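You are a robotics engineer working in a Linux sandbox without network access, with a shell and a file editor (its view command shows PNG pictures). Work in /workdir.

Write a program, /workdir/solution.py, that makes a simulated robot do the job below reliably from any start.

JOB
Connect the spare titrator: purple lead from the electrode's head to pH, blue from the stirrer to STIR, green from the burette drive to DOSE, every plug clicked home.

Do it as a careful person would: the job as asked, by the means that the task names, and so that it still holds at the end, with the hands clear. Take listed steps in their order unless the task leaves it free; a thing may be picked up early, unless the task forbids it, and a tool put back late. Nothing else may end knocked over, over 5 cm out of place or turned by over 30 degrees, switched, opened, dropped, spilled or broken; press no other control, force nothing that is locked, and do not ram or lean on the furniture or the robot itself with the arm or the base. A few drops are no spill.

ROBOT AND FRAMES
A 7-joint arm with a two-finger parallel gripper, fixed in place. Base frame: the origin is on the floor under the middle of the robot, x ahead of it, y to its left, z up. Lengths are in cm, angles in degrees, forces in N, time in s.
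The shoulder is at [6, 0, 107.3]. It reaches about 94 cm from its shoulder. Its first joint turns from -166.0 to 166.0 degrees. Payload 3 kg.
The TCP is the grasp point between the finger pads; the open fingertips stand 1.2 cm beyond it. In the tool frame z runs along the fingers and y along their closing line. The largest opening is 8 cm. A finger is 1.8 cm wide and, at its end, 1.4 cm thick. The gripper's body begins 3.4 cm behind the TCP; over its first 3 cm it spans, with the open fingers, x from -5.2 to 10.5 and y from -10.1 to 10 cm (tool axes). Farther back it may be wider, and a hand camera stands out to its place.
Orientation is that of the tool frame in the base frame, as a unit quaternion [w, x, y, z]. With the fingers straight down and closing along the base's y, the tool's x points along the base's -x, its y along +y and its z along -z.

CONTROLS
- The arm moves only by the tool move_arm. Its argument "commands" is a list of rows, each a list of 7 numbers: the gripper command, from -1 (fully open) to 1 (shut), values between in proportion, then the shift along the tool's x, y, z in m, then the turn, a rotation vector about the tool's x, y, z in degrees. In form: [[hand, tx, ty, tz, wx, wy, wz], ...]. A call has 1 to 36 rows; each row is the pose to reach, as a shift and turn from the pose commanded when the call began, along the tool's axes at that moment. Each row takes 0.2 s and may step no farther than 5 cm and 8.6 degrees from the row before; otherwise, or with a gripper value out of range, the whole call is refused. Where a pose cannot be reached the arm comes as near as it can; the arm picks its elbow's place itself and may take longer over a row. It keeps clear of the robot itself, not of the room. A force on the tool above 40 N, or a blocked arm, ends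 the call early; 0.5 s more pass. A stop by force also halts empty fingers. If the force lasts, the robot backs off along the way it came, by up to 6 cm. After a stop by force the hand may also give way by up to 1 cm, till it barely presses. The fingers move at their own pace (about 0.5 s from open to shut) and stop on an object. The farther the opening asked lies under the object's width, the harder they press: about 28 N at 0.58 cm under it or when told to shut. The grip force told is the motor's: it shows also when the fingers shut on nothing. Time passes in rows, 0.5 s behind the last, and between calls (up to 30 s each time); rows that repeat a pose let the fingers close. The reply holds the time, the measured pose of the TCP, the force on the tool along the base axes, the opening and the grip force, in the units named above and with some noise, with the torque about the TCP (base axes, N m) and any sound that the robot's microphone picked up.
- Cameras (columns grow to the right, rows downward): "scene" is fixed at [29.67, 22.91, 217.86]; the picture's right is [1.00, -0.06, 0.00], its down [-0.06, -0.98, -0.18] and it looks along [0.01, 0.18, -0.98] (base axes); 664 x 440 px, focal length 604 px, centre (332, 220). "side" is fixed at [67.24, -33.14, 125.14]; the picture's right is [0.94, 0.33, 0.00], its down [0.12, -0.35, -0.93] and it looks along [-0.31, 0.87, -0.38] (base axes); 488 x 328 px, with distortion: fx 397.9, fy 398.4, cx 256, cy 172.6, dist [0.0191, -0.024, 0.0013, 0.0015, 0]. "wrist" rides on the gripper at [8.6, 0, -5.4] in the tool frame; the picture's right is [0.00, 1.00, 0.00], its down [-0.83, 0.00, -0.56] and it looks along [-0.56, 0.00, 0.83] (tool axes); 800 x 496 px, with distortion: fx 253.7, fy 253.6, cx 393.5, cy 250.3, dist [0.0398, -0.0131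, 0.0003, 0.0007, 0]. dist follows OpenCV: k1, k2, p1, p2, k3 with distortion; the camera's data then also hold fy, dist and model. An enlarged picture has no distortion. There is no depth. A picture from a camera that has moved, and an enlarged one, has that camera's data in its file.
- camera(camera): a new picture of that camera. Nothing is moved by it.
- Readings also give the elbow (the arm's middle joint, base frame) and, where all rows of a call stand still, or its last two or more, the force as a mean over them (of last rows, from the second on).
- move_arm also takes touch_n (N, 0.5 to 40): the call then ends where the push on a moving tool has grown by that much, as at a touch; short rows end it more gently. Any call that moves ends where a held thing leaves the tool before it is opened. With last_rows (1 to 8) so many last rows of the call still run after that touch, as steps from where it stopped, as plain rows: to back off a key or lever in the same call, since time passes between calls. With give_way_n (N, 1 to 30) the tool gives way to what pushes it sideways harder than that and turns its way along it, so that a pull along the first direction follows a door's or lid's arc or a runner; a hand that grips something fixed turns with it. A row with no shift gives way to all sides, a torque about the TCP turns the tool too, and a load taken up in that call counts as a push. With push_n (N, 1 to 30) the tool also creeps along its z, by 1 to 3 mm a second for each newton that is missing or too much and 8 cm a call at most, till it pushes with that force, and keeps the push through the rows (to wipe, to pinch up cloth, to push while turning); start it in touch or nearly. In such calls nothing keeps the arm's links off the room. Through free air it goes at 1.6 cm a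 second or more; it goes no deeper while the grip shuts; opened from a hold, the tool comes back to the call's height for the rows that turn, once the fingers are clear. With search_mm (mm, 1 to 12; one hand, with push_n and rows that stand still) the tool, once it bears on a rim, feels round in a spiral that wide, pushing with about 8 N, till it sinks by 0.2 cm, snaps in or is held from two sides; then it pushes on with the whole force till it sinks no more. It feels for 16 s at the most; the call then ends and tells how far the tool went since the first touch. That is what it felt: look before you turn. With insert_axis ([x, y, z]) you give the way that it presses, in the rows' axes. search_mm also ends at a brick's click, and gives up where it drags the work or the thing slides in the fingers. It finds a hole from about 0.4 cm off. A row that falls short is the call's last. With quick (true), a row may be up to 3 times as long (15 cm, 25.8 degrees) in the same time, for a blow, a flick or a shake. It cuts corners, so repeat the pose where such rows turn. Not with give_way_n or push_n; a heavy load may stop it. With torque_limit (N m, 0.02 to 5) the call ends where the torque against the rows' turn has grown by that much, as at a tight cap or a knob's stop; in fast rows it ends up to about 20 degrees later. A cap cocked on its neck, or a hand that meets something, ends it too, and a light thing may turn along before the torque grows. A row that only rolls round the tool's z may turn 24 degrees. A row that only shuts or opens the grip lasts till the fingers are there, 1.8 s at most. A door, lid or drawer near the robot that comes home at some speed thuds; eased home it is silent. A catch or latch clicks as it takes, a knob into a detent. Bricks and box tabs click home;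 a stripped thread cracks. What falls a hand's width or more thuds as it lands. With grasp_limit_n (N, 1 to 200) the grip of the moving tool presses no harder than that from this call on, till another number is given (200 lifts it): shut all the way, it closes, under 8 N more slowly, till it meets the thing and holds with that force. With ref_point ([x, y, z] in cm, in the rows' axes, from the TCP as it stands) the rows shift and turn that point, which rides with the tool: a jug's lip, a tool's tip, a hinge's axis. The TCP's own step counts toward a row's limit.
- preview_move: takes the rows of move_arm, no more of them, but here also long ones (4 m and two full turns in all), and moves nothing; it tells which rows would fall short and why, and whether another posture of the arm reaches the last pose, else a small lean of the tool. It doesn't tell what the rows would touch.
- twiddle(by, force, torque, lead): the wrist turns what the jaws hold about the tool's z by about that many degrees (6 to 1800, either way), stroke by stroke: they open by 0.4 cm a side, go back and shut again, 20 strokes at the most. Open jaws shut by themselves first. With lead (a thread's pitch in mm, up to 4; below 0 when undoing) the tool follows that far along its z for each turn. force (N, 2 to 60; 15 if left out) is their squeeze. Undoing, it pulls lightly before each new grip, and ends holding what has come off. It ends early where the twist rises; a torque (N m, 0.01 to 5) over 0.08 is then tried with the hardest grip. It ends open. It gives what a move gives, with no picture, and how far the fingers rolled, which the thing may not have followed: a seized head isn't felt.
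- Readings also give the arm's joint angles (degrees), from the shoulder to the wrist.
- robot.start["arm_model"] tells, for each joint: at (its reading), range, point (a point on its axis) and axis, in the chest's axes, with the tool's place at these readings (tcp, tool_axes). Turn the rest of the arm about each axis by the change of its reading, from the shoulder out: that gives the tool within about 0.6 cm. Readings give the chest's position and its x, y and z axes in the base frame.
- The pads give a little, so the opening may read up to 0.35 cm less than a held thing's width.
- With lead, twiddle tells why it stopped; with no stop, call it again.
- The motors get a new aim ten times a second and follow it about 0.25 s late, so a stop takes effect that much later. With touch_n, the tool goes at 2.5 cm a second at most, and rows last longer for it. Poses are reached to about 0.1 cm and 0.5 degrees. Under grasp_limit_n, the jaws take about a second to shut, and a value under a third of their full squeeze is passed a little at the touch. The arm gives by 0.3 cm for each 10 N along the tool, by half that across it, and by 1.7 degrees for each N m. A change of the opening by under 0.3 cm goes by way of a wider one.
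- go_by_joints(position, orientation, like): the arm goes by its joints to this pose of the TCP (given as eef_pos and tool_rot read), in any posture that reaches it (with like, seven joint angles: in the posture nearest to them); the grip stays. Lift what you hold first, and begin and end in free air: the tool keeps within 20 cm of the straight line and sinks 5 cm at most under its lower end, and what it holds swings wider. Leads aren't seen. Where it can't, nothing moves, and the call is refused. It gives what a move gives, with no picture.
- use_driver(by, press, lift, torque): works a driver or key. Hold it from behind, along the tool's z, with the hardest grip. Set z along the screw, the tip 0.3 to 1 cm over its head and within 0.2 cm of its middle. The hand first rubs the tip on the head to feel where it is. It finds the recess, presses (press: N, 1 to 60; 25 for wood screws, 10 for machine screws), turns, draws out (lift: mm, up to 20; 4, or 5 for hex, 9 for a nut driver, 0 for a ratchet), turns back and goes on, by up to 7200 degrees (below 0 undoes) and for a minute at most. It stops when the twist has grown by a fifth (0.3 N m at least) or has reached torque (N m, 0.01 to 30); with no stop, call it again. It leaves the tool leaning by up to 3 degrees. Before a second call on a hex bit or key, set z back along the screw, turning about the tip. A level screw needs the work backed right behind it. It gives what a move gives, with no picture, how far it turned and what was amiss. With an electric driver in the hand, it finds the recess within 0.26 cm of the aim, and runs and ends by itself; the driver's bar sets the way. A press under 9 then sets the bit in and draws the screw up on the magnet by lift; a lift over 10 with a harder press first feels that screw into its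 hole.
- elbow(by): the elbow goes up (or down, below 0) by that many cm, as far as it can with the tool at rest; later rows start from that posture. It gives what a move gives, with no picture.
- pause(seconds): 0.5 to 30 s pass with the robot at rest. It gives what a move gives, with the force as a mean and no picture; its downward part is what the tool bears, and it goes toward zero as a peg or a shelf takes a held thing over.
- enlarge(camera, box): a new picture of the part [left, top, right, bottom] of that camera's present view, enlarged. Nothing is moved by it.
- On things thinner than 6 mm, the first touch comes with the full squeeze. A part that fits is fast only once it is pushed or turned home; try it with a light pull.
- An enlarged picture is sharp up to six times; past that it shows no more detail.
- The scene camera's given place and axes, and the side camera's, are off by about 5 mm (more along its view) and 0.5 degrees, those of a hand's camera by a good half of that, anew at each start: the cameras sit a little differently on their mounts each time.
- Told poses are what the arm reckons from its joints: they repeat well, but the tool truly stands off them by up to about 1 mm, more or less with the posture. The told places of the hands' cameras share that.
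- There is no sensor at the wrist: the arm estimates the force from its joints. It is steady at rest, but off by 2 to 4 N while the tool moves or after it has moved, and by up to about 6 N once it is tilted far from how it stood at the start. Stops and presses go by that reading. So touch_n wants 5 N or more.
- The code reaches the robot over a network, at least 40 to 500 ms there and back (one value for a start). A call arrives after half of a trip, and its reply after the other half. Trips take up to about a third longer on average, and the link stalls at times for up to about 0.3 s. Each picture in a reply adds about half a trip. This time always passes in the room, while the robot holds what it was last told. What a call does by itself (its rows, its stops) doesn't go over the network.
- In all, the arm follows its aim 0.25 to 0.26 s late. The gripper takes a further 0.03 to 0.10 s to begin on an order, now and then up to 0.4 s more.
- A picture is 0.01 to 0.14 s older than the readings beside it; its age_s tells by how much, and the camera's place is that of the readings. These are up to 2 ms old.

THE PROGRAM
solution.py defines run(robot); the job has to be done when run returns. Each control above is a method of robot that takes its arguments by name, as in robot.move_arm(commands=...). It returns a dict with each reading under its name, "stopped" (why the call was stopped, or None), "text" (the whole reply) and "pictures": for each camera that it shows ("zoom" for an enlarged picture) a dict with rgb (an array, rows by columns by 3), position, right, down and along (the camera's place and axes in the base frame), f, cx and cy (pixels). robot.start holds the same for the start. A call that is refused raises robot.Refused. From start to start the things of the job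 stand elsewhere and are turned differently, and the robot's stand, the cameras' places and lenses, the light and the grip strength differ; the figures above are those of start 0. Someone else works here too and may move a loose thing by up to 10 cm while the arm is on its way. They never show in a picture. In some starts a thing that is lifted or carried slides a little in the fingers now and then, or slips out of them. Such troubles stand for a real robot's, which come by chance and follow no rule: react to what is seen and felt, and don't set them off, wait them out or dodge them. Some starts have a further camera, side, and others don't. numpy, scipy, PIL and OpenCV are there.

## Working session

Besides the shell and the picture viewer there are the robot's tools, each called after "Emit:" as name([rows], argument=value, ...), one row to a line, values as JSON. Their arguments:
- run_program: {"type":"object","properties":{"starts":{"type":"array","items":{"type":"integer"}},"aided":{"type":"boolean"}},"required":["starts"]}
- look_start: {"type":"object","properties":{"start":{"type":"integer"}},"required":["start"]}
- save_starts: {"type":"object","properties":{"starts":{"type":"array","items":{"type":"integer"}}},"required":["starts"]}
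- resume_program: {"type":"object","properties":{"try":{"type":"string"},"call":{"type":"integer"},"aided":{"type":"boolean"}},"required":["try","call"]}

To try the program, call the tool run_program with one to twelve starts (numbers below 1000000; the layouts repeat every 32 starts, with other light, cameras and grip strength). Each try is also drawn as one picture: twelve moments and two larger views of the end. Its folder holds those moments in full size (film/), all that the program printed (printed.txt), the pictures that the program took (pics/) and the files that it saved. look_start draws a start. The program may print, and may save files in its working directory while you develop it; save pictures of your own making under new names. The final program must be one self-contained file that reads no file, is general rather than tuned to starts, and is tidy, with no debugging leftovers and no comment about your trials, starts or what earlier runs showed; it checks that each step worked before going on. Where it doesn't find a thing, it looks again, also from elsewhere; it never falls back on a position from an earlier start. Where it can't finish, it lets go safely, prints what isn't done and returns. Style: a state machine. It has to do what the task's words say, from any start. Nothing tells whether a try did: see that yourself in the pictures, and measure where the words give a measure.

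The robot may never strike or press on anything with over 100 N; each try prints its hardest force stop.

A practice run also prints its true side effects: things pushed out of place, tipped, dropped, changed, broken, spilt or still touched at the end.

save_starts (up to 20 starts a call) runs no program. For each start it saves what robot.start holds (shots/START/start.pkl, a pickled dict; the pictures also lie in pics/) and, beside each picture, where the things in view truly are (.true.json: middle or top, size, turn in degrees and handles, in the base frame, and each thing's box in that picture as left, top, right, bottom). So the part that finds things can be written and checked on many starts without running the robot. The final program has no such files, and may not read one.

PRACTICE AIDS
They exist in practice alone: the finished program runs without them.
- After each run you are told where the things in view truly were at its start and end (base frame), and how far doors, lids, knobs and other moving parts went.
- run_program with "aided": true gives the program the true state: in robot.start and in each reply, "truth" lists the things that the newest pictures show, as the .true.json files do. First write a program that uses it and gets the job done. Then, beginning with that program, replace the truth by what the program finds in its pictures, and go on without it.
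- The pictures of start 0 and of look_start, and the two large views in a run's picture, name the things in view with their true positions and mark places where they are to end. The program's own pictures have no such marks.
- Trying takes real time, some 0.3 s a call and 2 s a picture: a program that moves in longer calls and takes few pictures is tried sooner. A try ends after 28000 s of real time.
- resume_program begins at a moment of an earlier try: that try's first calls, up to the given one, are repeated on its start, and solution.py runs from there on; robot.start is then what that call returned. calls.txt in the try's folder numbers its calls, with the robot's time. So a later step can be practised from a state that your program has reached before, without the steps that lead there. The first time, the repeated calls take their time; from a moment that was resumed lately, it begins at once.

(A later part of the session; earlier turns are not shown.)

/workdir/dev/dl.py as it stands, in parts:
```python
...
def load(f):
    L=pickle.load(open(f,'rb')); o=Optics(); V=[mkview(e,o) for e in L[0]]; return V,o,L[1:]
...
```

```bash
cd /workdir && ls && ls src dev runs | head -100 && cat src/10_base.py src/20_view.py
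```

```text
dev
pics
runs
shots
solution.py
src
start0
view
dev:
bench.pkl
dl.py
explore1.py
explore2.py
explore3.py
explore4.py
explore5.py
grid.py
layouts.py
lib0.py
mont.py
padview.py
sheet.py
survey1.py
t_dims.py
t_pads.py
t_pads2.py
t_pads3.py
t_plugs.py
t_ring.py
tri0.py
truths.py

runs:
002_start1
004_start0
005_start0
006_start3
007_start3
008_start0
009_start0
010_start12
010_start3
010_start9
011_start0
011_start11
012_start12
012_start22
012_start30
012_start5
012_start7
012_start9

src:
10_base.py
20_view.py
30_pads.py
40_sockets.py
50_plugs.py
70_arm.py
"""Connects the titrator's three leads, working from the hand camera alone.

Lengths are in cm, angles in degrees, forces in N.
"""
import itertools
from functools import cached_property

import cv2
import numpy as np
from scipy.optimize import least_squares
from scipy.spatial.transform import Rotation

UP = np.array([0.0, 0.0, 1.0])
HUES = {"purple": (265, 335), "blue": (195, 240), "green": (95, 160)}


# ---------------------------------------------------------------- geometry

def unit(vector):
    return np.asarray(vector, float) / np.linalg.norm(vector)


def wrap(angle):
    return (angle + 180.0) % 360.0 - 180.0


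def rotation(vector):
    return Rotation.from_rotvec(vector, degrees=True).as_matrix()


def rotation_vector(matrix):
    return Rotation.from_matrix(matrix).as_rotvec(degrees=True)


def level_axes(heading, dip=0.0, roll=0.0):
    """Axes with x along a heading (dipping by dip), y to its left and z on top."""
    return Rotation.from_euler("ZYX", [heading, dip, roll], degrees=True).as_matrix()


def hand_axes(lean):
    """The tool's axes in those of a held plug: camera behind, hand leaning back by lean."""
    return rotation([0, 180 - lean, 0])


class Pose:
    """A place and three axes (the columns of R)."""

    def __init__(self, p, R=None):
        self.p = np.array(p, float)
        self.R = np.eye(3) if R is None else np.array(R, float)

    def __call__(self, points):
        return np.asarray(points, float) @ self.R.T + self.p

    def __mul__(self, other):
        return Pose(self(other.p), self.R @ other.R)

    def inverse(self):
        return Pose(-self.p @ self.R, self.R.T)

    def local(self, points):
        return (np.asarray(points, float) - self.p) @ self.R

    def shifted(self, vector):
        return Pose(self.p + vector, self.R)

    def nudged(self, step):
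        """Shifted by step[:3] and turned by step[3:], both in its own axes."""
        return self * Pose(step[:3], rotation(step[3:]))

    @property
    def heading(self):
        return float(np.degrees(np.arctan2(self.R[1, 0], self.R[0, 0])))


# ---------------------------------------------------------------- pictures

class Optics:
    """What is learnt about the hand camera: its true seat on the mount and its colour cast."""

    def __init__(self):
        self.seat = np.zeros(6)
        self.gain = np.ones(3, np.float32)


class View:
    """A picture of the hand camera, with the pose and opening of the hand that took it."""

    def __init__(self, picture, tool, opening, optics):
        self.raw, self.tool, self.opening, self.optics = picture["rgb"], tool, opening, optics
        axes = np.column_stack([picture["right"], picture["down"], picture["along"]])
        self.told = Pose(picture["position"], axes)
        self.focal = np.array([picture["f"], picture.get("fy", picture["f"])], float)
        self.centre = np.array([picture["cx"], picture["cy"]], float) - 0.5
        self.dist = np.array(picture.get("dist", np.zeros(5)), float)
        self.size = np.array(self.raw.shape[1::-1])

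    @property
    def camera(self):
        return self.told.nudged(self.optics.seat)

    def project(self, points):
        """Pixels of base frame points; those behind the camera land far outside."""
        q = self.camera.local(points)
        x, y = (np.clip(q[..., i] / np.maximum(q[..., 2], 1e-3), -2.2, 2.2) for i in (0, 1))
        k1, k2, p1, p2, k3 = self.dist
        r2 = x * x + y * y
        s = np.minimum(r2, 4.0)
        radial = 1 + s * (k1 + s * (k2 + s * k3))
        bent = np.stack([x * radial + 2 * p1 * x * y + p2 * (r2 + 2 * x * x),
                         y * radial + 2 * p2 * x * y + p1 * (r2 + 2 * y * y)], axis=-1)
        return np.where(q[..., 2:] > 0.1, bent * self.focal + self.centre, -1e4)

    def rays(self, pixels):
        flat = ((np.asarray(pixels, float) - self.centre) / self.focal).reshape(-1, 1, 2)
        flat = cv2.undistortPoints(flat, np.eye(3), self.dist).reshape(-1, 2)
        rays = np.column_stack([flat, np.ones(len(flat))]) @ self.camera.R.T
        return rays / np.linalg.norm(rays, axis=1, keepdims=True)

    def on_plane(self, pixels, point, normal=UP):
        rays, eye = self.rays(pixels), self.camera.p
        return eye + rays * (np.dot(point - eye, normal) / (rays @ normal))[:, None]

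    def shows(self, pixels, border=2):
        return np.all((pixels >= border) & (pixels <= self.size - 1 - border), axis=-1)

    def scale(self, point):
        """Pixels to the cm at a point."""
        return self.focal[0] / max(self.camera.local(point)[2], 1.0)

    @cached_property
    def rgb(self):
        return cv2.GaussianBlur(self.raw.astype(np.float32), (0, 0), 0.7) * self.optics.gain

    @cached_property
    def dark(self):
        return -self.rgb.mean(axis=2)

    @cached_property
    def hsv(self):
        return cv2.cvtColor(self.rgb / 255, cv2.COLOR_RGB2HSV)

    @cached_property
    def masks(self):
        """For each lead, 1 where a pixel has its colour."""
        hue, saturation, value = cv2.split(self.hsv)
        vivid = (saturation > 0.3) & (saturation * value > 0.05)
        return {colour: (vivid & (hue > low) & (hue < high)).astype(np.float32) for colour, (low, high) in HUES.items()}

    @cached_property
    def tints(self):
        """For each lead, how strongly a pixel leans toward its colour."""
        r, g, b = cv2.split(self.rgb)
        return {"purple": np.minimum(r, b) - g, "green": g - np.maximum(r, b), "blue": np.minimum(b - r, b + g - 2 * r)}


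def sample(image, pixels):
    """The image's values at an array of pixels."""
    grid = np.asarray(pixels, np.float32)
    rows = grid.reshape(len(grid), -1, 2)
    values = cv2.remap(image, rows, None, cv2.INTER_LINEAR, borderMode=cv2.BORDER_REPLICATE)
    return values.reshape(grid.shape[:-1] + image.shape[2:])


class Outline:
    """Points on the edges of a model, each with its edge's direction and a point on the inner side."""

    def __init__(self, points, tangents, inner):
        self.points, self.tangents = np.array(points, float), np.array(tangents, float)
        self.inner = np.broadcast_to(inner, self.points.shape).astype(float)

    @classmethod
    def of_segments(cls, segments, count):
        """From (start, end, inner point) triples."""
        share = ((np.arange(count) + 0.5) / count)[None, :, None]
        start, end, inner = np.array(segments, float).transpose(1, 0, 2)[:, :, None]
        points = start + share * (end - start)
        spread = lambda a: np.broadcast_to(a, points.shape).reshape(-1, 3)
        return cls(spread(points), spread(end - start), spread(inner))

    @classmethod
    def of_circle(cls, radius, count, x=0.0):
        """A circle round the model's x axis."""
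        angle = np.linspace(0, 2 * np.pi, count, endpoint=False)
        rim = np.column_stack([0 * angle, np.cos(angle), np.sin(angle)])
        return cls(radius * rim + [x, 0, 0], np.cross([1, 0, 0], rim), [x, 0, 0])

    def only(self, keep):
        return Outline(self.points[keep], self.tangents[keep], self.inner[keep])

    def drawn(self, view, pose):
        """The points' pixels and the outward normals there."""
        pixels = view.project(pose(self.points))
        along = view.project(pose(self.points + 0.01 * self.tangents)) - pixels
        normals = along[:, ::-1] * [1, -1] / (np.linalg.norm(along, axis=1, keepdims=True) + 1e-9)
        outward = np.sum(normals * (pixels - view.project(pose(self.inner))), axis=1)
        return pixels, normals * np.where(outward < 0, -1, 1)[:, None]


class Match:
    """The steps down in a score image that lie within reach (pixels) of a model's outline."""

    def __init__(self, view, score, outline, pose, reach, least):
        pixels, normals = outline.drawn(view, pose)
        steps = np.arange(-reach - 1.5, reach + 1.51, 0.5)
        profile = sample(score, pixels[:, None] + steps[None, :, None] * normals[:, None])
        drop, steps = profile[:, :-4] - profile[:, 4:], steps[2:-2]
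        best = 1 + np.argmax((drop * (1 - 0.4 * (steps / (reach + 1)) ** 2))[:, 1:-1], axis=1)
        before, peak, after = (drop[np.arange(len(best)), best + i] for i in (-1, 0, 1))
        offset = steps[best] + np.clip(0.25 * (after - before) / (2 * peak - before - after + 1e-6), -0.5, 0.5)
        keep = (peak > least) & (peak >= np.maximum(before, after)) & view.shows(pixels)
        self.view, self.tried = view, len(pixels)
        self.points, self.normals = outline.points[keep], normals[keep]
        self.found = (pixels + offset[:, None] * normals)[keep]

    def misses(self, pose):
        return np.sum((self.view.project(pose(self.points)) - self.found) * self.normals, axis=1)

    def agreement(self, pose, within):
        """The share of the outline that lies on an edge of the picture."""
        return np.sum(np.abs(self.misses(pose)) < within) / max(self.tried, 1)


def solve(misses, start, prior):
    """Least squares that let stray edges go but keep to the prior (a function of the unknowns)."""
    def residuals(x):
        m = misses(x)
        return np.concatenate([np.sign(m) * np.sqrt(np.log1p(m * m)), prior(x)])
    return least_squares(residuals, start, x_scale="jac", max_nfev=25).x
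```

```bash
cd /workdir && cat src/30_pads.py src/40_sockets.py
```

```text
# ---------------------------------------------------------------- the hand camera's seat

SEAT_SPREAD = np.array([0.3, 0.3, 0.3, 0.2, 0.2, 0.3])
# Edges of a finger pad that the hand camera sees against something lighter,
# as tool x, distance from the pad's face, tool z.
PAD_EDGES = np.array([[[0.86, 0.2, 0.93], [0.86, 0.8, 0.93]],
                      [[-0.86, 0.15, -0.6], [-0.86, 0.7, -0.6]],
                      [[0.86, 0.925, -0.45], [0.86, 0.925, 0.75]],
                      [[-0.75, 0.8, -0.6], [0.75, 0.8, -0.6]],
                      [[-0.86, -0.025, -0.5], [-0.86, -0.025, -0.1]]])


def pad_outline(opening):
    segments = [np.vstack([edge, [0, 0.45, 0.3]]) + [0, opening / 2, 0] for edge in PAD_EDGES]
    return Outline.of_segments([s * [1, side, 1] for side in (-1, 1) for s in segments], 8)


def match_pads(view, reach):
    return Match(view, view.dark, pad_outline(view.opening), view.tool, reach, 12)


def learn_optics(view):
    """Finds the camera's shift from the open pads and its colour cast from the white fingers."""
    optics = view.optics
    optics.seat = np.zeros(6)
    outline = pad_outline(view.opening)
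    _, normals = outline.drawn(view, view.tool)
    shade = cv2.GaussianBlur(np.log(view.raw.mean(axis=2, dtype=np.float32) + 10), (0, 0), 1.2)
    shifts = np.array(list(itertools.product(np.arange(-1.2, 1.21, 0.08), repeat=3)))
    pixels = view.project(view.tool(outline.points)[None] - (shifts @ view.told.R.T)[:, None])
    contrast = sample(shade, pixels + 2.5 * normals) - sample(shade, pixels - 2.5 * normals)
    optics.seat[:3] = shifts[np.argmax(np.clip(contrast, -0.5, 0.5).sum(axis=1))]

    fingers = [[0.0, side * (view.opening / 2 + y), z] for side in (-1, 1)
               for y, z in ((1.2, -0.85), (1.45, -1.3), (1.7, -1.7))]
    white = np.median(sample(cv2.blur(view.raw, (5, 5)), view.project(view.tool(fingers))), axis=0)
    optics.gain = (white.mean() / white).astype(np.float32)

    for reach in (3, 1.5):
        match = match_pads(view, reach)

        def misses(seat):
            optics.seat = seat
            return match.misses(view.tool) / 0.4
        optics.seat = solve(misses, optics.seat, lambda seat: seat / SEAT_SPREAD)
    return match.agreement(view.tool, 1.0) > 0.5


# ---------------------------------------------------------------- sockets
# A socket's pose has its origin in the mouth and x pointing into the hole.

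RING_RADIUS = 1.415
SOCKET_PITCH = 5.0
SOCKET_HEIGHT = 5.0
RING = Outline.of_circle(RING_RADIUS, 48)
# For each device: the colours of the sockets on its face, and how far left of its middle they lie.
FACES = {"titrator": {"purple": SOCKET_PITCH, "blue": 0.0, "green": -SOCKET_PITCH},
         "stirrer": {"blue": 0.0},
         "drive": {"green": 0.0}}


def discs(view, colour):
    """The middles (pixels) and areas of the elliptic patches of a colour."""
    mask = cv2.morphologyEx(view.masks[colour].astype(np.uint8), cv2.MORPH_OPEN, np.ones((2, 2), np.uint8))
    found = []
    for contour in cv2.findContours(mask, cv2.RETR_EXTERNAL, cv2.CHAIN_APPROX_NONE)[0]:
        area = cv2.contourArea(contour)
        if area < 30 or len(contour) < 12:
            continue
        middle, (a, b), _ = cv2.fitEllipse(contour)
        if min(a, b) > 0.25 * max(a, b) and abs(area / (np.pi * a * b / 4) - 1) < 0.08:
            found.append((np.array(middle) - 0.5, area + len(contour) / 2))
    return found


def ring_misfit(view, socket, area):
    """How far a patch's area is from that of a socket's ring (as a logarithm)."""
    drawn = cv2.contourArea(view.project(socket(RING.points)).astype(np.float32))
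    return abs(np.log(area / max(drawn, 1e-3)))


def find_titrator(view):
    """The pose of the titrator's middle socket, from its row of three rings."""
    eye, best, least = view.camera.p, None, 1.0
    for row in itertools.product(*(discs(view, colour) for colour in FACES["titrator"])):
        rays = view.rays([middle for middle, _ in row])
        if np.any(rays[:, 2] > -0.05):
            continue
        left, middle, right = rays / -rays[:, 2:]
        depth = 2 * SOCKET_PITCH / max(np.linalg.norm(left - right), 1e-6)
        across = left - right
        pose = Pose(eye + depth * middle, level_axes(np.degrees(np.arctan2(-across[0], across[1]))))
        if pose.local(eye)[0] > -5 or np.linalg.norm(pose.p[:2]) > 110:
            continue
        misfit = depth * np.linalg.norm((left + right) / 2 - middle) + max(
            ring_misfit(view, pose * Pose([0, y, 0]), area)
            for y, (_, area) in zip(FACES["titrator"].values(), row))
        if misfit < least:
            best, least = pose, misfit
    return best


def find_device(views, titrator, colour):
    """The pose of the single socket of a device that stands beside the titrator."""
    best, least = None, 0.6
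    for view in views:
        for middle, area in discs(view, colour):
            pose = Pose(view.on_plane([middle], titrator.p)[0], titrator.R)
            depth, side, _ = titrator.local(pose.p)
            misfit = ring_misfit(view, pose, area) + 0.03 * abs(depth)
            if abs(depth) < 7 and 13 < abs(side) < 36 and misfit < least:
                best, least = pose, misfit
    return best


def fit_faces(views, faces):
    """Fits the devices' poses and the camera's seat to the rings and pads in several views.

    Returns the poses, and for each device the number of views in which its rings were well seen.
    """
    optics, names = views[0].optics, list(faces)
    rings = [(name, colour, Pose([0, y, 0])) for name in names for colour, y in FACES[name].items()]
    pads = [match_pads(view, 2) for view in views if view.dist.any()]
    x = np.concatenate([optics.seat] + [[*faces[name].p, faces[name].heading] for name in names])
    start = x.copy()

    def poses(x):
        return {name: Pose(v[:3], level_axes(v[3])) for name, v in zip(names, x[6:].reshape(-1, 4))}

    def misses(x):
        optics.seat, now = x[:6], poses(x)
        return np.concatenate([m.misses(now[name] * ring) / (blur * m.view.scale(now[name].p))
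                               for name, ring, m in matches] + [m.misses(m.view.tool) / 0.4 for m in pads])

    for reach, blur in ((1.0, 0.3), (0.5, 0.1), (0.25, 0.04), (0.15, 0.03)):
        optics.seat, now, matches = x[:6], poses(x), []
        for view, (name, colour, ring) in itertools.product(views, rings):
            pixels = max(2.0, reach * view.scale(now[name].p))
            match = Match(view, view.tints[colour], RING, now[name] * ring, pixels, 3)
            if len(match.points) > 0.5 * match.tried:
                matches.append((name, ring, match))
        x = solve(misses, x, lambda x: np.concatenate([x[:6] / SEAT_SPREAD, (x - start)[6:] / 5]))
    optics.seat, now = x[:6], poses(x)
    seen = {name: {id(m.view) for n, ring, m in matches if n == name
                   and m.agreement(now[name] * ring, 0.12 * m.view.scale(now[name].p)) > 0.6} for name in names}
    return now, {name: len(ids) for name, ids in seen.items()}
```

```bash
cd /workdir && cat src/50_plugs.py src/70_arm.py dev/dl.py dev/survey1.py
```

```text
# ---------------------------------------------------------------- plugs
# A plug's pose has its origin in the middle of the body's front face and x pointing along the pin.

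BODY_LENGTH, SLEEVE_LENGTH, CABLE_RADIUS = 3.0, 1.0, 0.21


def polygon(radius, corners, phase=0.0):
    angle = np.radians(phase) + np.arange(corners) * 2 * np.pi / corners
    return radius * np.column_stack([np.cos(angle), np.sin(angle)])


def section_at(x, section):
    return np.column_stack([np.full(len(section), x), section])


class Shape:
    """The build of one kind of plug; its body's edges are rounded by bevel."""

    def __init__(self, width, height, pin, section, bevel):
        self.width, self.height, self.pin, self.section, self.bevel = width, height, pin, section, bevel
        inset = section * (1 - 2 * bevel / np.array([width, height]))
        self.corners = np.vstack([section_at(x, s) for depth, s in
                                  ((0, inset), (0.3 * bevel, 0.3 * inset + 0.7 * section), (bevel, section))
                                  for x in (-depth, depth - BODY_LENGTH)])


def rounded_box(width, height, radius):
    arc = polygon(radius, 16, 11.25)
    return arc + np.sign(arc) * [width / 2 - radius, height / 2 - radius]


OCTAGON = polygon(0.7 / np.cos(np.pi / 8), 8, 22.5)
SHAPES = {"purple": Shape(1.4, 1.4, 1.0, OCTAGON, 0.0),
          "blue": Shape(1.4, 1.4, 1.4, OCTAGON, 0.0),
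          "green": Shape(1.7, 1.3, 0.9, rounded_box(1.7, 1.3, 0.15), 0.15)}
BODY_MIDDLE = np.array([-BODY_LENGTH / 2, 0, 0])
SLEEVE = np.vstack([section_at(-BODY_LENGTH, polygon(0.47, 10)),
                    section_at(-BODY_LENGTH - SLEEVE_LENGTH, polygon(0.3, 10))])


def hull(pixels):
    """The indices of the pixels' convex hull, in order."""
    return cv2.convexHull(pixels.astype(np.float32), returnPoints=False).ravel()


def depth_inside(pixels, shape):
    """How deep each pixel lies in the convex hull of a shape's pixels (below 0 outside)."""
    contour = shape[hull(shape)].astype(np.float32)
    return np.array([cv2.pointPolygonTest(contour, (float(u), float(v)), True) for u, v in pixels])


def silhouette(view, pose, corners, count):
    """The outline of a convex body as a view sees it."""
    pixels = view.project(pose(corners))
    order = hull(pixels)
    order = np.append(order, order[0])
    length = np.concatenate([[0], np.cumsum(np.linalg.norm(np.diff(pixels[order], axis=0), axis=1) + 1e-9)])
    at = (np.arange(count) + 0.5) / count * length[-1]
    i = np.searchsorted(length, at) - 1
    start, tangents = corners[order[i]], corners[order[i + 1]] - corners[order[i]]
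    share = (at - length[i]) / (length[i + 1] - length[i])
    return Outline(start + share[:, None] * tangents, tangents, corners.mean(axis=0))


def match_body(view, colour, pose, reach):
    """Matches a plug's silhouette, leaving out what its own sleeve hides. The reach is in cm."""
    outline = silhouette(view, pose, SHAPES[colour].corners, 56)
    if pose.local(view.camera.p)[0] < -BODY_LENGTH:
        hidden = depth_inside(view.project(pose(outline.points)), view.project(pose(SLEEVE))) > -1
        outline = outline.only(~hidden)
    return Match(view, view.tints[colour], outline, pose, max(1.5, reach * view.scale(pose.p)), 4)


def fit_lying_plug(views, colour, pose, reaches):
    """Fits a plug that lies about level; returns its pose and the share of its outline that was seen."""
    middle = pose * Pose(BODY_MIDDLE)
    spread = np.array([2.0, 2.0, 0.2, 3.0, 2.5, 40.0])
    placed = lambda x: middle.nudged(x) * Pose(-BODY_MIDDLE)
    x = np.zeros(6)
    for reach in reaches:
        matches = [match_body(view, colour, placed(x), reach) for view in views]
        blurs = [max(0.5, 0.25 * reach * view.scale(pose.p)) for view in views]
        x = solve(lambda x: np.concatenate([m.misses(placed(x)) / b for m, b in zip(matches, blurs)]),
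                  x, lambda x: x / spread)
    pose = placed(x)
    return pose, max(m.agreement(pose, max(1.0, 0.06 * m.view.scale(pose.p))) for m in matches)


def tail_evidence(view, colour, pose):
    """How much what lies behind a plug's body looks like a dark sleeve and a cable (0 to 2)."""
    behind = lambda steps, sides: pose([[-BODY_LENGTH - s, y, 0.15] for s in steps for y in sides])
    brightness = lambda points: -sample(view.dark, view.project(points))
    around = np.percentile(brightness(pose([[x, y, -0.7] for x in (-4, -2, 0) for y in (-1.8, 1.8)])), 60)
    sleeve = view.project(behind((0.4, 0.6, 0.8), (-0.1, 0.1)))
    dark = (-sample(view.dark, sleeve) < 0.62 * around) & (sample(view.tints[colour], sleeve) < 0.12 * around)
    cable = view.project(behind((1.4, 1.8, 2.2), np.arange(-0.6, 0.61, 0.15)))
    coloured = sample(view.masks[colour], cable).reshape(3, -1).max(axis=1)
    return dark.mean() + coloured.mean()


class Chart:
    """A top view of the strip of bench before the devices; rows run toward them, columns to the left."""
    CELL, NEAR, FAR, SIDE = 0.15, -30.0, 10.0, 52.0

    def __init__(self, bench):
        self.bench = bench
        self.x, self.y = np.arange(self.NEAR, self.FAR, self.CELL), np.arange(-self.SIDE, self.SIDE, self.CELL)

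    def pixels(self, view, height):
        x, y = np.meshgrid(self.x, self.y, indexing="ij")
        return view.project(self.bench(np.stack([x, y, np.full_like(x, height)], axis=-1)))

    def place(self, cells):
        """Bench x and y of (column, row) cells."""
        return np.asarray(cells)[..., ::-1] * self.CELL + [self.NEAR, -self.SIDE]

    def disc(self, radius):
        size = 2 * int(round(radius / self.CELL)) + 1
        return cv2.getStructuringElement(cv2.MORPH_ELLIPSE, (size, size))


def thick_patches(chart, view, colour):
    """Poses, up to their sense, for the patches of a colour that are as thick as a plug."""
    pixels = chart.pixels(view, SHAPES[colour].height / 2)
    mask = (sample(view.masks[colour], pixels) > 0.5) & view.shows(pixels)
    mask = cv2.morphologyEx(mask.astype(np.uint8), cv2.MORPH_OPEN, chart.disc(0.45))
    count, labels, stats, _ = cv2.connectedComponentsWithStats(mask)
    poses = []
    for label in range(1, count):
        if 1.3 < stats[label, cv2.CC_STAT_AREA] * chart.CELL ** 2 < 13:
            points = chart.place(np.argwhere(labels == label)[:, ::-1])
            axis = np.linalg.eigh(np.cov(points.T))[1][:, 1]
            middle = Pose([*points.mean(axis=0), SHAPES[colour].height / 2],
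                          level_axes(np.degrees(np.arctan2(axis[1], axis[0]))))
            poses.append(chart.bench * middle * Pose(-BODY_MIDDLE))
    return poses


def turned_round(pose):
    return pose * Pose([-BODY_LENGTH, 0, 0], level_axes(180))


def find_plugs(chart, views, colour):
    """The poses of the plugs of a colour that lie on the bench, the surest first."""
    found, tried = [], []
    for view in views:
        for guess in thick_patches(chart, view, colour):
            if any(np.linalg.norm(guess(BODY_MIDDLE) - middle) < 1.2 for middle in tried):
                continue
            seeing = [v for v in views if v.shows(v.project(guess([[1, 0, 0], [-4, 0, 0]])), 5).all()
                      and unit(v.camera.p - guess.p)[2] > 0.55] or [view]
            pose, seen = fit_lying_plug(seeing, colour, guess, (0.6, 0.4, 0.25, 0.15))
            senses = [(max(tail_evidence(v, colour, p) for v in seeing), p) for p in (pose, turned_round(pose))]
            evidence, pose = max(senses, key=lambda sense: sense[0])
            if seen > 0.6 and evidence > 1.1:
                found.append((seen + evidence, pose))
                tried.append(pose(BODY_MIDDLE))
    return [pose for _, pose in sorted(found, key=lambda plug: -plug[0])]


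# ---------------------------------------------------------------- the arm

class Arm:
    """Moves the hand through poses and takes pictures with it."""

    def __init__(self, robot):
        self.robot, self.optics, self.asked_opening = robot, Optics(), 8.0
        self.note(robot.start)

    def note(self, reply):
        w, x, y, z = reply["tool_rot"]
        self.tool = Pose(reply["eef_pos"], Rotation.from_quat([x, y, z, w]).as_matrix())
        self.opening, self.force = reply["grip_width"], np.array(reply["ft_force"], float)
        self.reply = reply
        return reply

    def rows(self, poses):
        """The poses as rows of a call that begins where the hand is."""
        steps = [self.tool.inverse() * pose for pose in poses]
        grip = float(np.clip(1 - self.asked_opening / 4, -1, 1))
        return [[grip, *(step.p / 100).tolist(), *rotation_vector(step.R).tolist()] for step in steps]

    def move(self, *stations, step=4.0, turn=7.5, **options):
        """Goes through the stations in straight lines; returns whether nothing stopped it."""
        path, last = [], self.tool
        for station in stations:
            shift, spin = station.p - last.p, rotation_vector(last.R.T @ station.R)
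            count = int(max(1, np.ceil(np.linalg.norm(shift) / step), np.ceil(np.linalg.norm(spin) / turn)))
            path += [Pose(last.p + shift * s, last.R @ rotation(spin * s)) for s in np.arange(1, count + 1) / count]
            last = station
        while path:
            count = 1
            while count < min(36, len(path)) and np.linalg.norm(rotation_vector(self.tool.R.T @ path[count].R)) < 165:
                count += 1
            self.note(self.robot.move_arm(commands=self.rows(path[:count]), **options))
            if self.reply["stopped"] or np.linalg.norm(self.tool.p - path[count - 1].p) > 0.9:
                return False
            path = path[count:]
        return True

    def set_opening(self, opening):
        self.asked_opening = opening
        self.note(self.robot.move_arm(commands=self.rows([self.tool] * 2)))

    def look(self):
        picture = self.robot.camera(camera="wrist")["pictures"]["wrist"]
        return View(picture, self.tool, self.opening, self.optics)

    def zoom(self, view, points, margin=0.0):
        """An enlarged picture of the part of a view that holds the points, with a margin in cm."""
        pixels = view.project(np.atleast_2d(points))
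        middle = (pixels.min(axis=0) + pixels.max(axis=0)) / 2
        half = np.ptp(pixels, axis=0) / 2 + margin * view.scale(np.atleast_2d(points)[0])
        half = view.size * np.clip(np.max(half / view.size), 1 / 12, 0.45)
        middle = np.clip(middle, half + 1, view.size - half - 1)
        box = np.round(np.concatenate([middle - half, middle + half])).astype(int).tolist()
        picture = self.robot.enlarge(camera="wrist", box=box)["pictures"]["zoom"]
        return View(picture, self.tool, self.opening, self.optics)


import glob,pickle,sys
exec(''.join(open(f).read() for f in sorted(glob.glob('/workdir/src/[1-7]*.py'))))
def mkview(e,o):
    v=View.__new__(View); v.tag,v.raw,p,R,v.focal,v.centre,v.dist,tp,tR,v.opening=e[:10]
    v.told=Pose(p,R); v.tool=Pose(tp,tR); v.optics=o; v.size=np.array(v.raw.shape[1::-1]); return v
def load(f):
    L=pickle.load(open(f,'rb')); o=Optics(); V=[mkview(e,o) for e in L[0]]; return V,o,L[1:]
def dots(im,px,c=(0,0,255),k=1,r=1):
    for u in np.atleast_2d(px):
        if abs(u).max()<5000: cv2.circle(im,tuple(np.round(((u+.5)*k-.5)*8).astype(int).tolist()),r*8,c,-1,cv2.LINE_AA,3)
def bgr(v,k=1): return cv2.resize(np.ascontiguousarray(v.raw[:,:,::-1]),None,fx=k,fy=k,interpolation=cv2.INTER_CUBIC)
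def sheet(ims,cols,f='view/a.png'):
    H=max(i.shape[0] for i in ims);W=max(i.shape[1] for i in ims)
    ims=[np.pad(i,((0,H-i.shape[0]),(0,W-i.shape[1]),(0,0))) for i in ims]
    while len(ims)%cols: ims.append(np.zeros_like(ims[0]))
    cv2.imwrite(f,np.vstack([np.hstack(ims[i:i+cols]) for i in range(0,len(ims),cols)]))
import pickle
def hand(frame,side,out,height,lean,heading=0):
    return frame*Pose([-out,side,height],level_axes(heading)@hand_axes(lean))
def run(robot):
    arm=Arm(robot); log=[]
    def keep(tag,v): log.append((tag,v.raw,v.told.p,v.told.R,v.focal,v.centre,v.dist,v.tool.p,v.tool.R,v.opening)); return v
    arm.move(Pose([0,0,108],level_axes(22))*Pose([40,0,0],hand_axes(0)))
    v0=keep('first',arm.look()); print('optics',learn_optics(v0),arm.optics.seat.round(2))
    t=find_titrator(v0); print(t.p,t.heading)
    bench=t.shifted(-SOCKET_HEIGHT*UP); views=[]
    for tag,pose in (('L',hand(bench,15,10,26,0,10)),('R',hand(bench,-15,10,26,0,-10)),('C',hand(bench,0,12,13,22))):
        arm.move(pose); views.append(keep(tag,arm.look()))
    faces={'titrator':t,'stirrer':find_device(views,t,'blue'),'drive':find_device(views,t,'green')}
    for n in faces: views.append(keep('z'+n,arm.zoom(views[2],faces[n]([[0,y,0] for y in FACES[n].values()]),3.0)))
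    faces,seen=fit_faces(views,faces); print(seen,arm.optics.seat.round(2))
    for n,p in faces.items(): print(n,p.p.round(2),round(p.heading,2),faces['titrator'].local(p.p).round(2))
    pickle.dump((log,robot.start.get('truth'),arm.reply.get('truth')),open('log.pkl','wb'))
```

View /workdir/start0/pics/000_scene.png

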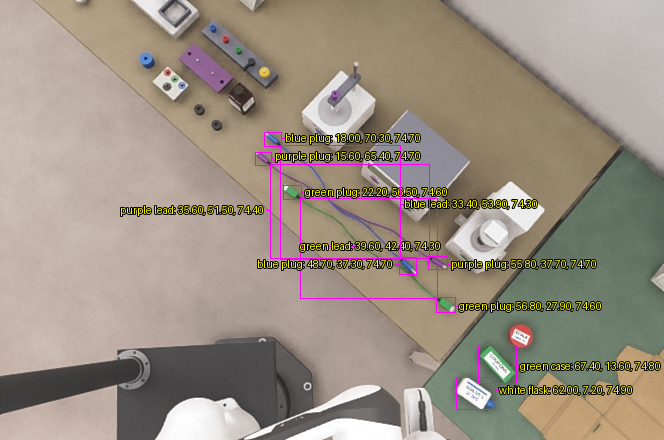

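```bash
cd /workdir && ls runs/012_start7 runs/012_start7/pics runs/009_start0 && cat dev/t_plugs.py && cat dev/explore5.py && cat runs/009_start0/printed.txt | head -60
```

```text
runs/009_start0:
calls.txt
film
film.png
pics
printed.txt
shots.pkl
solution.py

runs/012_start7:
calls.txt
film
film.png
log.pkl
pics
printed.txt
solution.py

runs/012_start7/pics:
000_scene.json
000_scene.png
000_side.json
000_side.png
000_wrist.json
000_wrist.png
002_wrist.json
002_wrist.png
004_wrist.json
004_wrist.png
007_wrist.json
007_wrist.png
009_wrist.json
009_wrist.png
011_zoom.json
011_zoom.png
012_zoom.json
012_zoom.png
013_zoom.json
013_zoom.png
exec(open('dev/dl.py').read())
import json,time
for f in sorted(glob.glob('runs/01[12]*/log.pkl')):
    V,o,T=load(f); learn_optics(V[0]); t=find_titrator(V[0]); s=f.split('start')[1].split('/')[0]
    faces={'titrator':t,'stirrer':find_device(V[1:4],t,'blue'),'drive':find_device(V[1:4],t,'green')}
    faces,seen=fit_faces(V[1:],faces); bench=faces['titrator'].shifted(-5*UP); ch=Chart(bench)
    TT={(t['name'],tuple(t['centre'])):t for g in glob.glob(f'shots/{s}/pics/*.true.json') for t in json.load(open(g))['things']}
    t0=time.time(); print(s,[round(p.heading,1) for p in faces.values()])
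    for c in HUES:
        r=[]
        for p in find_plugs(ch,V[1:3],c):
            m=p([(SHAPES[c].pin-4)/2,0,0]); tr=min([t for k,t in TT.items() if k[0]==c+' plug'],key=lambda t:np.linalg.norm(m-t['centre']))
            r.append(f"{bench.local(m)[:2].round(0)} e {((m-tr['centre'])@p.R).round(2)} {wrap(2*(p.heading-tr['yaw']-90))/2:.1f} h{wrap(p.heading-bench.heading):.0f} dip {np.degrees(-p.R[2,0]):.1f}")
        print('  ',c,' | '.join(r))
print(time.time()-t0)
def run(robot):
    a=Arm(robot); shots=[]
    def keep(tag,pic): shots.append((tag,pic,a.p.copy(),a.R.copy(),a.o['grip_width']))
    a.goto([40,17,108],tool_frame(22,-30))
    for g in(-1,0.3):
        a.goto(a.p,g=g); a.goto(a.p)
        pic=robot.camera(camera='wrist')['pictures']['wrist']; keep('full',pic)
        for side in((-1,1) if g<0 else (0,)):
            u,v=Cam(pic).proj(a.p+a.R@[0,side*4.4,0.3])[0]
            h=80 if side else 100
            keep('zoom',robot.enlarge(camera='wrist',box=[int(u-h),int(v-h*.62),int(u+h),int(v+h*.62)])['pictures']['zoom'])
    pickle.dump(shots,open('shots.pkl','wb'))
down 12.3 [16.25, 64.82, 75.98] [0.0, 0.0, 1.5] 3.23 0.0 [43.1, 52.6, 35.9, 110.4, 5.8, 12.4, -77.3] stopped in row 1: the force on the tool changed by as much as was asked; the commanded pose now lies on the row's line, as far along as the tool got []
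shut 15.0 [16.24, 64.8, 75.93] [-0.5, 2.5, 6.4] 1.28 27.9 [43.4, 52.5, 35.7, 110.4, 5.6, 12.3, -77.1] None []
lift 16.3 [16.37, 64.67, 81.3] [1.4, 0.2, 1.5] 1.28 27.7 [39.2, 46.2, 39.9, 113.7, 6.9, 15.9, -75.7] None []
front 23.6 [37.07, 51.98, 80.3] [0.0, -0.2, -0.9] 1.28 27.8 [67.2, 37.1, 3.5, 122.9, 59.0, -17.1, -37.5] None []
front 27.2 [37.14, 51.96, 83.16] [-0.4, 0.5, 0.0] 1.28 27.9 [77.4, 33.1, -7.1, 124.0, 63.8, -11.2, -38.8] None []
```

```bash
cd /workdir && cat dev/layouts.py | head -60; ls view | head -50; python3 -c "
import pickle
b=pickle.load(open('dev/bench.pkl','rb'));print(type(b)); print(list(b.items())[:3] if isinstance(b,dict) else b[:3])"; python3 -c "
import json,glob
t=json.load(open(glob.glob('/workdir/shots/0/pics/*scene.true.json')[0]))
for x in t['things']: print(x)"
```

```text
exec(open('dev/dl.py').read())
import json
B0=Pose([45.48,53.98,74],level_axes(45))
ref={'white flask':([62.0,7.2,74.9],-37),'green case':([67.4,13.6,74.8],-51),'square titrant bottle':([11.2,79.8,78.4],-45),'tin':([73.4,19.7,74.8],-30),'head thumb nut':([4.5,74.5,74.8],-45)}
out={}
for s in range(32):
    T={}
    for f in glob.glob(f'shots/{s}/pics/*.true.json'):
        for t in json.load(open(f))['things']: T[(t['name'],tuple(t['centre']))]=t
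    B=None
    for (n,c),t in sorted(T.items(),key=lambda k:k[0][0],reverse=True):
        if n in ref and n!='head thumb nut':
            h=45+t['yaw']-ref[n][1]; h=45*round(h/45); R=level_axes(h); B=Pose(np.array(c)-R@B0.local(ref[n][0]),R); break
    if B is None: print(s,'?'); continue
    out[s]=(B.p,B.heading)
    print(s,B.p[:2].round(0),round(B.heading),' | '.join(f"{k[0][0]} {B.local(k[1])[1]:5.1f} {-B.local(k[1])[0]:4.1f} {wrap(2*(t['yaw']-B.heading))/2:3.0f}" for k,t in sorted(T.items(),key=lambda k:(-ord(k[0][0][1]),-B.local(k[0][1])[1])) if 'plug' in k[0]))
pickle.dump(out,open('dev/bench.pkl','wb'))
a.png
b.png
g_b.png
g_front.png
g_front2.png
g_g.png
g_lat.png
g_lat2.png
g_p.png
g_w.png
sheet0.png
sheet1.png
sheet2.png
sheet3.png
<class 'dict'>
[(0, (array([45.48, 53.98, 74.  ]), 45.00000000000001)), (8, (array([41.88, 36.28, 74.  ]), 45.00000000000001)), (11, (array([60.2970512 ,  0.95985925, 74.        ]), 0.0))]
{'name': 'green lead', 'centre': [39.6, 42.4, 74.3], 'corners': [[55.1, 29.3, 74.6], [55.1, 29.3, 74.6], [24.0, 55.1, 74.6], [24.0, 55.1, 74.6]], 'top_z': 74.6, 'box': [300, 198, 437, 298]}
{'name': 'green plug', 'centre': [22.2, 56.5, 74.6], 'size': [1.7, 1.3, 4.9], 'yaw': 50.0, 'tilt': 90, 'foot_top_z': [74.0, 75.3], 'box': [283, 185, 301, 199]}
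{'name': 'green plug', 'centre': [56.8, 27.9, 74.6], 'size': [1.7, 1.3, 4.9], 'yaw': -130.0, 'tilt': 90, 'foot_top_z': [74.0, 75.3], 'box': [436, 297, 455, 312]}
{'name': 'blue lead', 'centre': [33.4, 53.9, 74.3], 'corners': [[47.0, 39.2, 74.7], [19.8, 68.6, 74.7], [19.8, 68.6, 74.7], [47.0, 39.2, 74.7]], 'top_z': 74.7, 'box': [280, 145, 400, 259]}
{'name': 'blue plug', 'centre': [18.0, 70.3, 74.7], 'size': [1.4, 1.4, 5.4], 'yaw': 47.0, 'tilt': 90, 'foot_top_z': [73.9, 75.4], 'box': [264, 132, 281, 146]}
{'name': 'blue plug', 'centre': [48.7, 37.3, 74.7], 'size': [1.4, 1.4, 5.4], 'yaw': -137.0, 'tilt': 90, 'foot_top_z': [74.0, 75.4], 'box': [399, 257, 416, 274]}
{'name': 'purple lead', 'centre': [35.6, 51.5, 74.4], 'corners': [[54.0, 39.0, 74.7], [54.0, 39.0, 74.7], [17.2, 63.9, 74.7], [17.2, 63.9, 74.7]], 'top_z': 74.7, 'box': [270, 164, 429, 258]}
{'name': 'purple plug', 'centre': [15.6, 65.4, 74.7], 'size': [1.4, 1.4, 5.0], 'yaw': 46.0, 'tilt': 90, 'foot_top_z': [73.9, 75.4], 'box': [255, 152, 271, 165]}
{'name': 'purple plug', 'centre': [55.8, 37.7, 74.7], 'size': [1.4, 1.4, 5.0], 'yaw': -125.0, 'tilt': 90, 'foot_top_z': [73.9, 75.5], 'box': [428, 256, 447, 269]}
{'name': 'white flask', 'centre': [62.0, 7.2, 74.9], 'size': [8.6, 4.2, 1.9], 'yaw': -37.0, 'tilt': 0, 'foot_top_z': [74.0, 75.9], 'box': [456, 377, 495, 409]}
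{'name': 'green case', 'centre': [67.4, 13.6, 74.8], 'size': [8.5, 3.6, 1.7], 'yaw': -51.0, 'tilt': 0, 'foot_top_z': [74.0, 75.7], 'box': [478, 345, 516, 383]}
```

```bash
cd /workdir && python3 dev/layouts.py
```

```text
0 [45. 54.] 45 p  29.2 13.1   1 | p -18.8  4.2  10 | g  18.2 14.7   5 | g -26.4 10.4   5 | b  31.0  7.9   2 | b -14.1  9.5  -2
1 ?
2 ?
3 ?
4 ?
5 ?
6 ?
7 ?
8 [42. 36.] 45 p  24.7  9.0  -4 | p -24.1 11.9  -4 | g  19.9 14.8  -4 | g -24.8 18.1  -4 | b  33.3  0.7  -4 | b -12.0  4.1  -4
9 ?
10 ?
11 [60.  1.] 0 p  20.9  3.0  -3 | p -28.0  6.4  -4 | g  22.8 17.5   3 | g -22.1 15.0   3 | b  32.8 -0.7 -16 | b -10.8 11.8 -16
12 ?
13 ?
14 ?
15 [42. 43.] 45 p  19.2  3.2  -4 | p -29.6  6.4  -4 | g  22.2 17.1  -2 | g -22.7 18.6  -2 | b  30.2 13.1   3 | b -15.1 10.4   3
16 [65.  1.] 0 p  23.3  6.4   9 | p -25.4  6.7  -3 | g  23.2 16.8   0 | g -21.7 16.6   0 | b  33.2  4.5  11 | b -12.0  4.3  -5
17 ?
18 ?
19 ?
20 ?
21 ?
22 [38. 54.] 45 p  21.1  4.4 -14 | p -27.8  8.0  -1 | g  21.6 17.8   3 | g -23.2 15.5   3 | b  32.4 11.7  15 | b -11.3 -0.0   9
23 ?
24 [42. 57.] 45 p  30.6  7.4  -2 | p -18.3  8.7  -2 | g  16.5 17.4   7 | g -28.1 12.2   7 | b  34.2 12.1   0 | b -11.2 12.3  -1
25 [28. 50.] 45 p  31.3  8.1   2 | p -17.6  6.5   2 | g  18.2 13.9  -6 | g -26.5 18.3  -6 | b  33.0  2.0   0 | b -12.4  2.1   0
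26 ?
27 [70.  6.] 0 p  31.3  6.9   0 | p -17.7  6.5   0 | g  18.7 14.7  -1 | g -26.2 15.5   1 | b  29.2 19.4   8 | b -15.5 12.6   0
28 ?
29 [35. 50.] 45 p  26.2 13.8  33 | p -20.7  7.7  10 | g  20.2 18.5   4 | g -24.6 15.2   4 | b  37.0 14.2   6 | b  -7.6 10.4  -8
30 [75. 11.] 0 p  19.5  6.6   5 | p -29.3  2.6   5 | g  20.4 16.7   2 | g -24.5 15.0   2 | b  27.5 13.0   5 | b -17.7  9.3   5
31 ?
```

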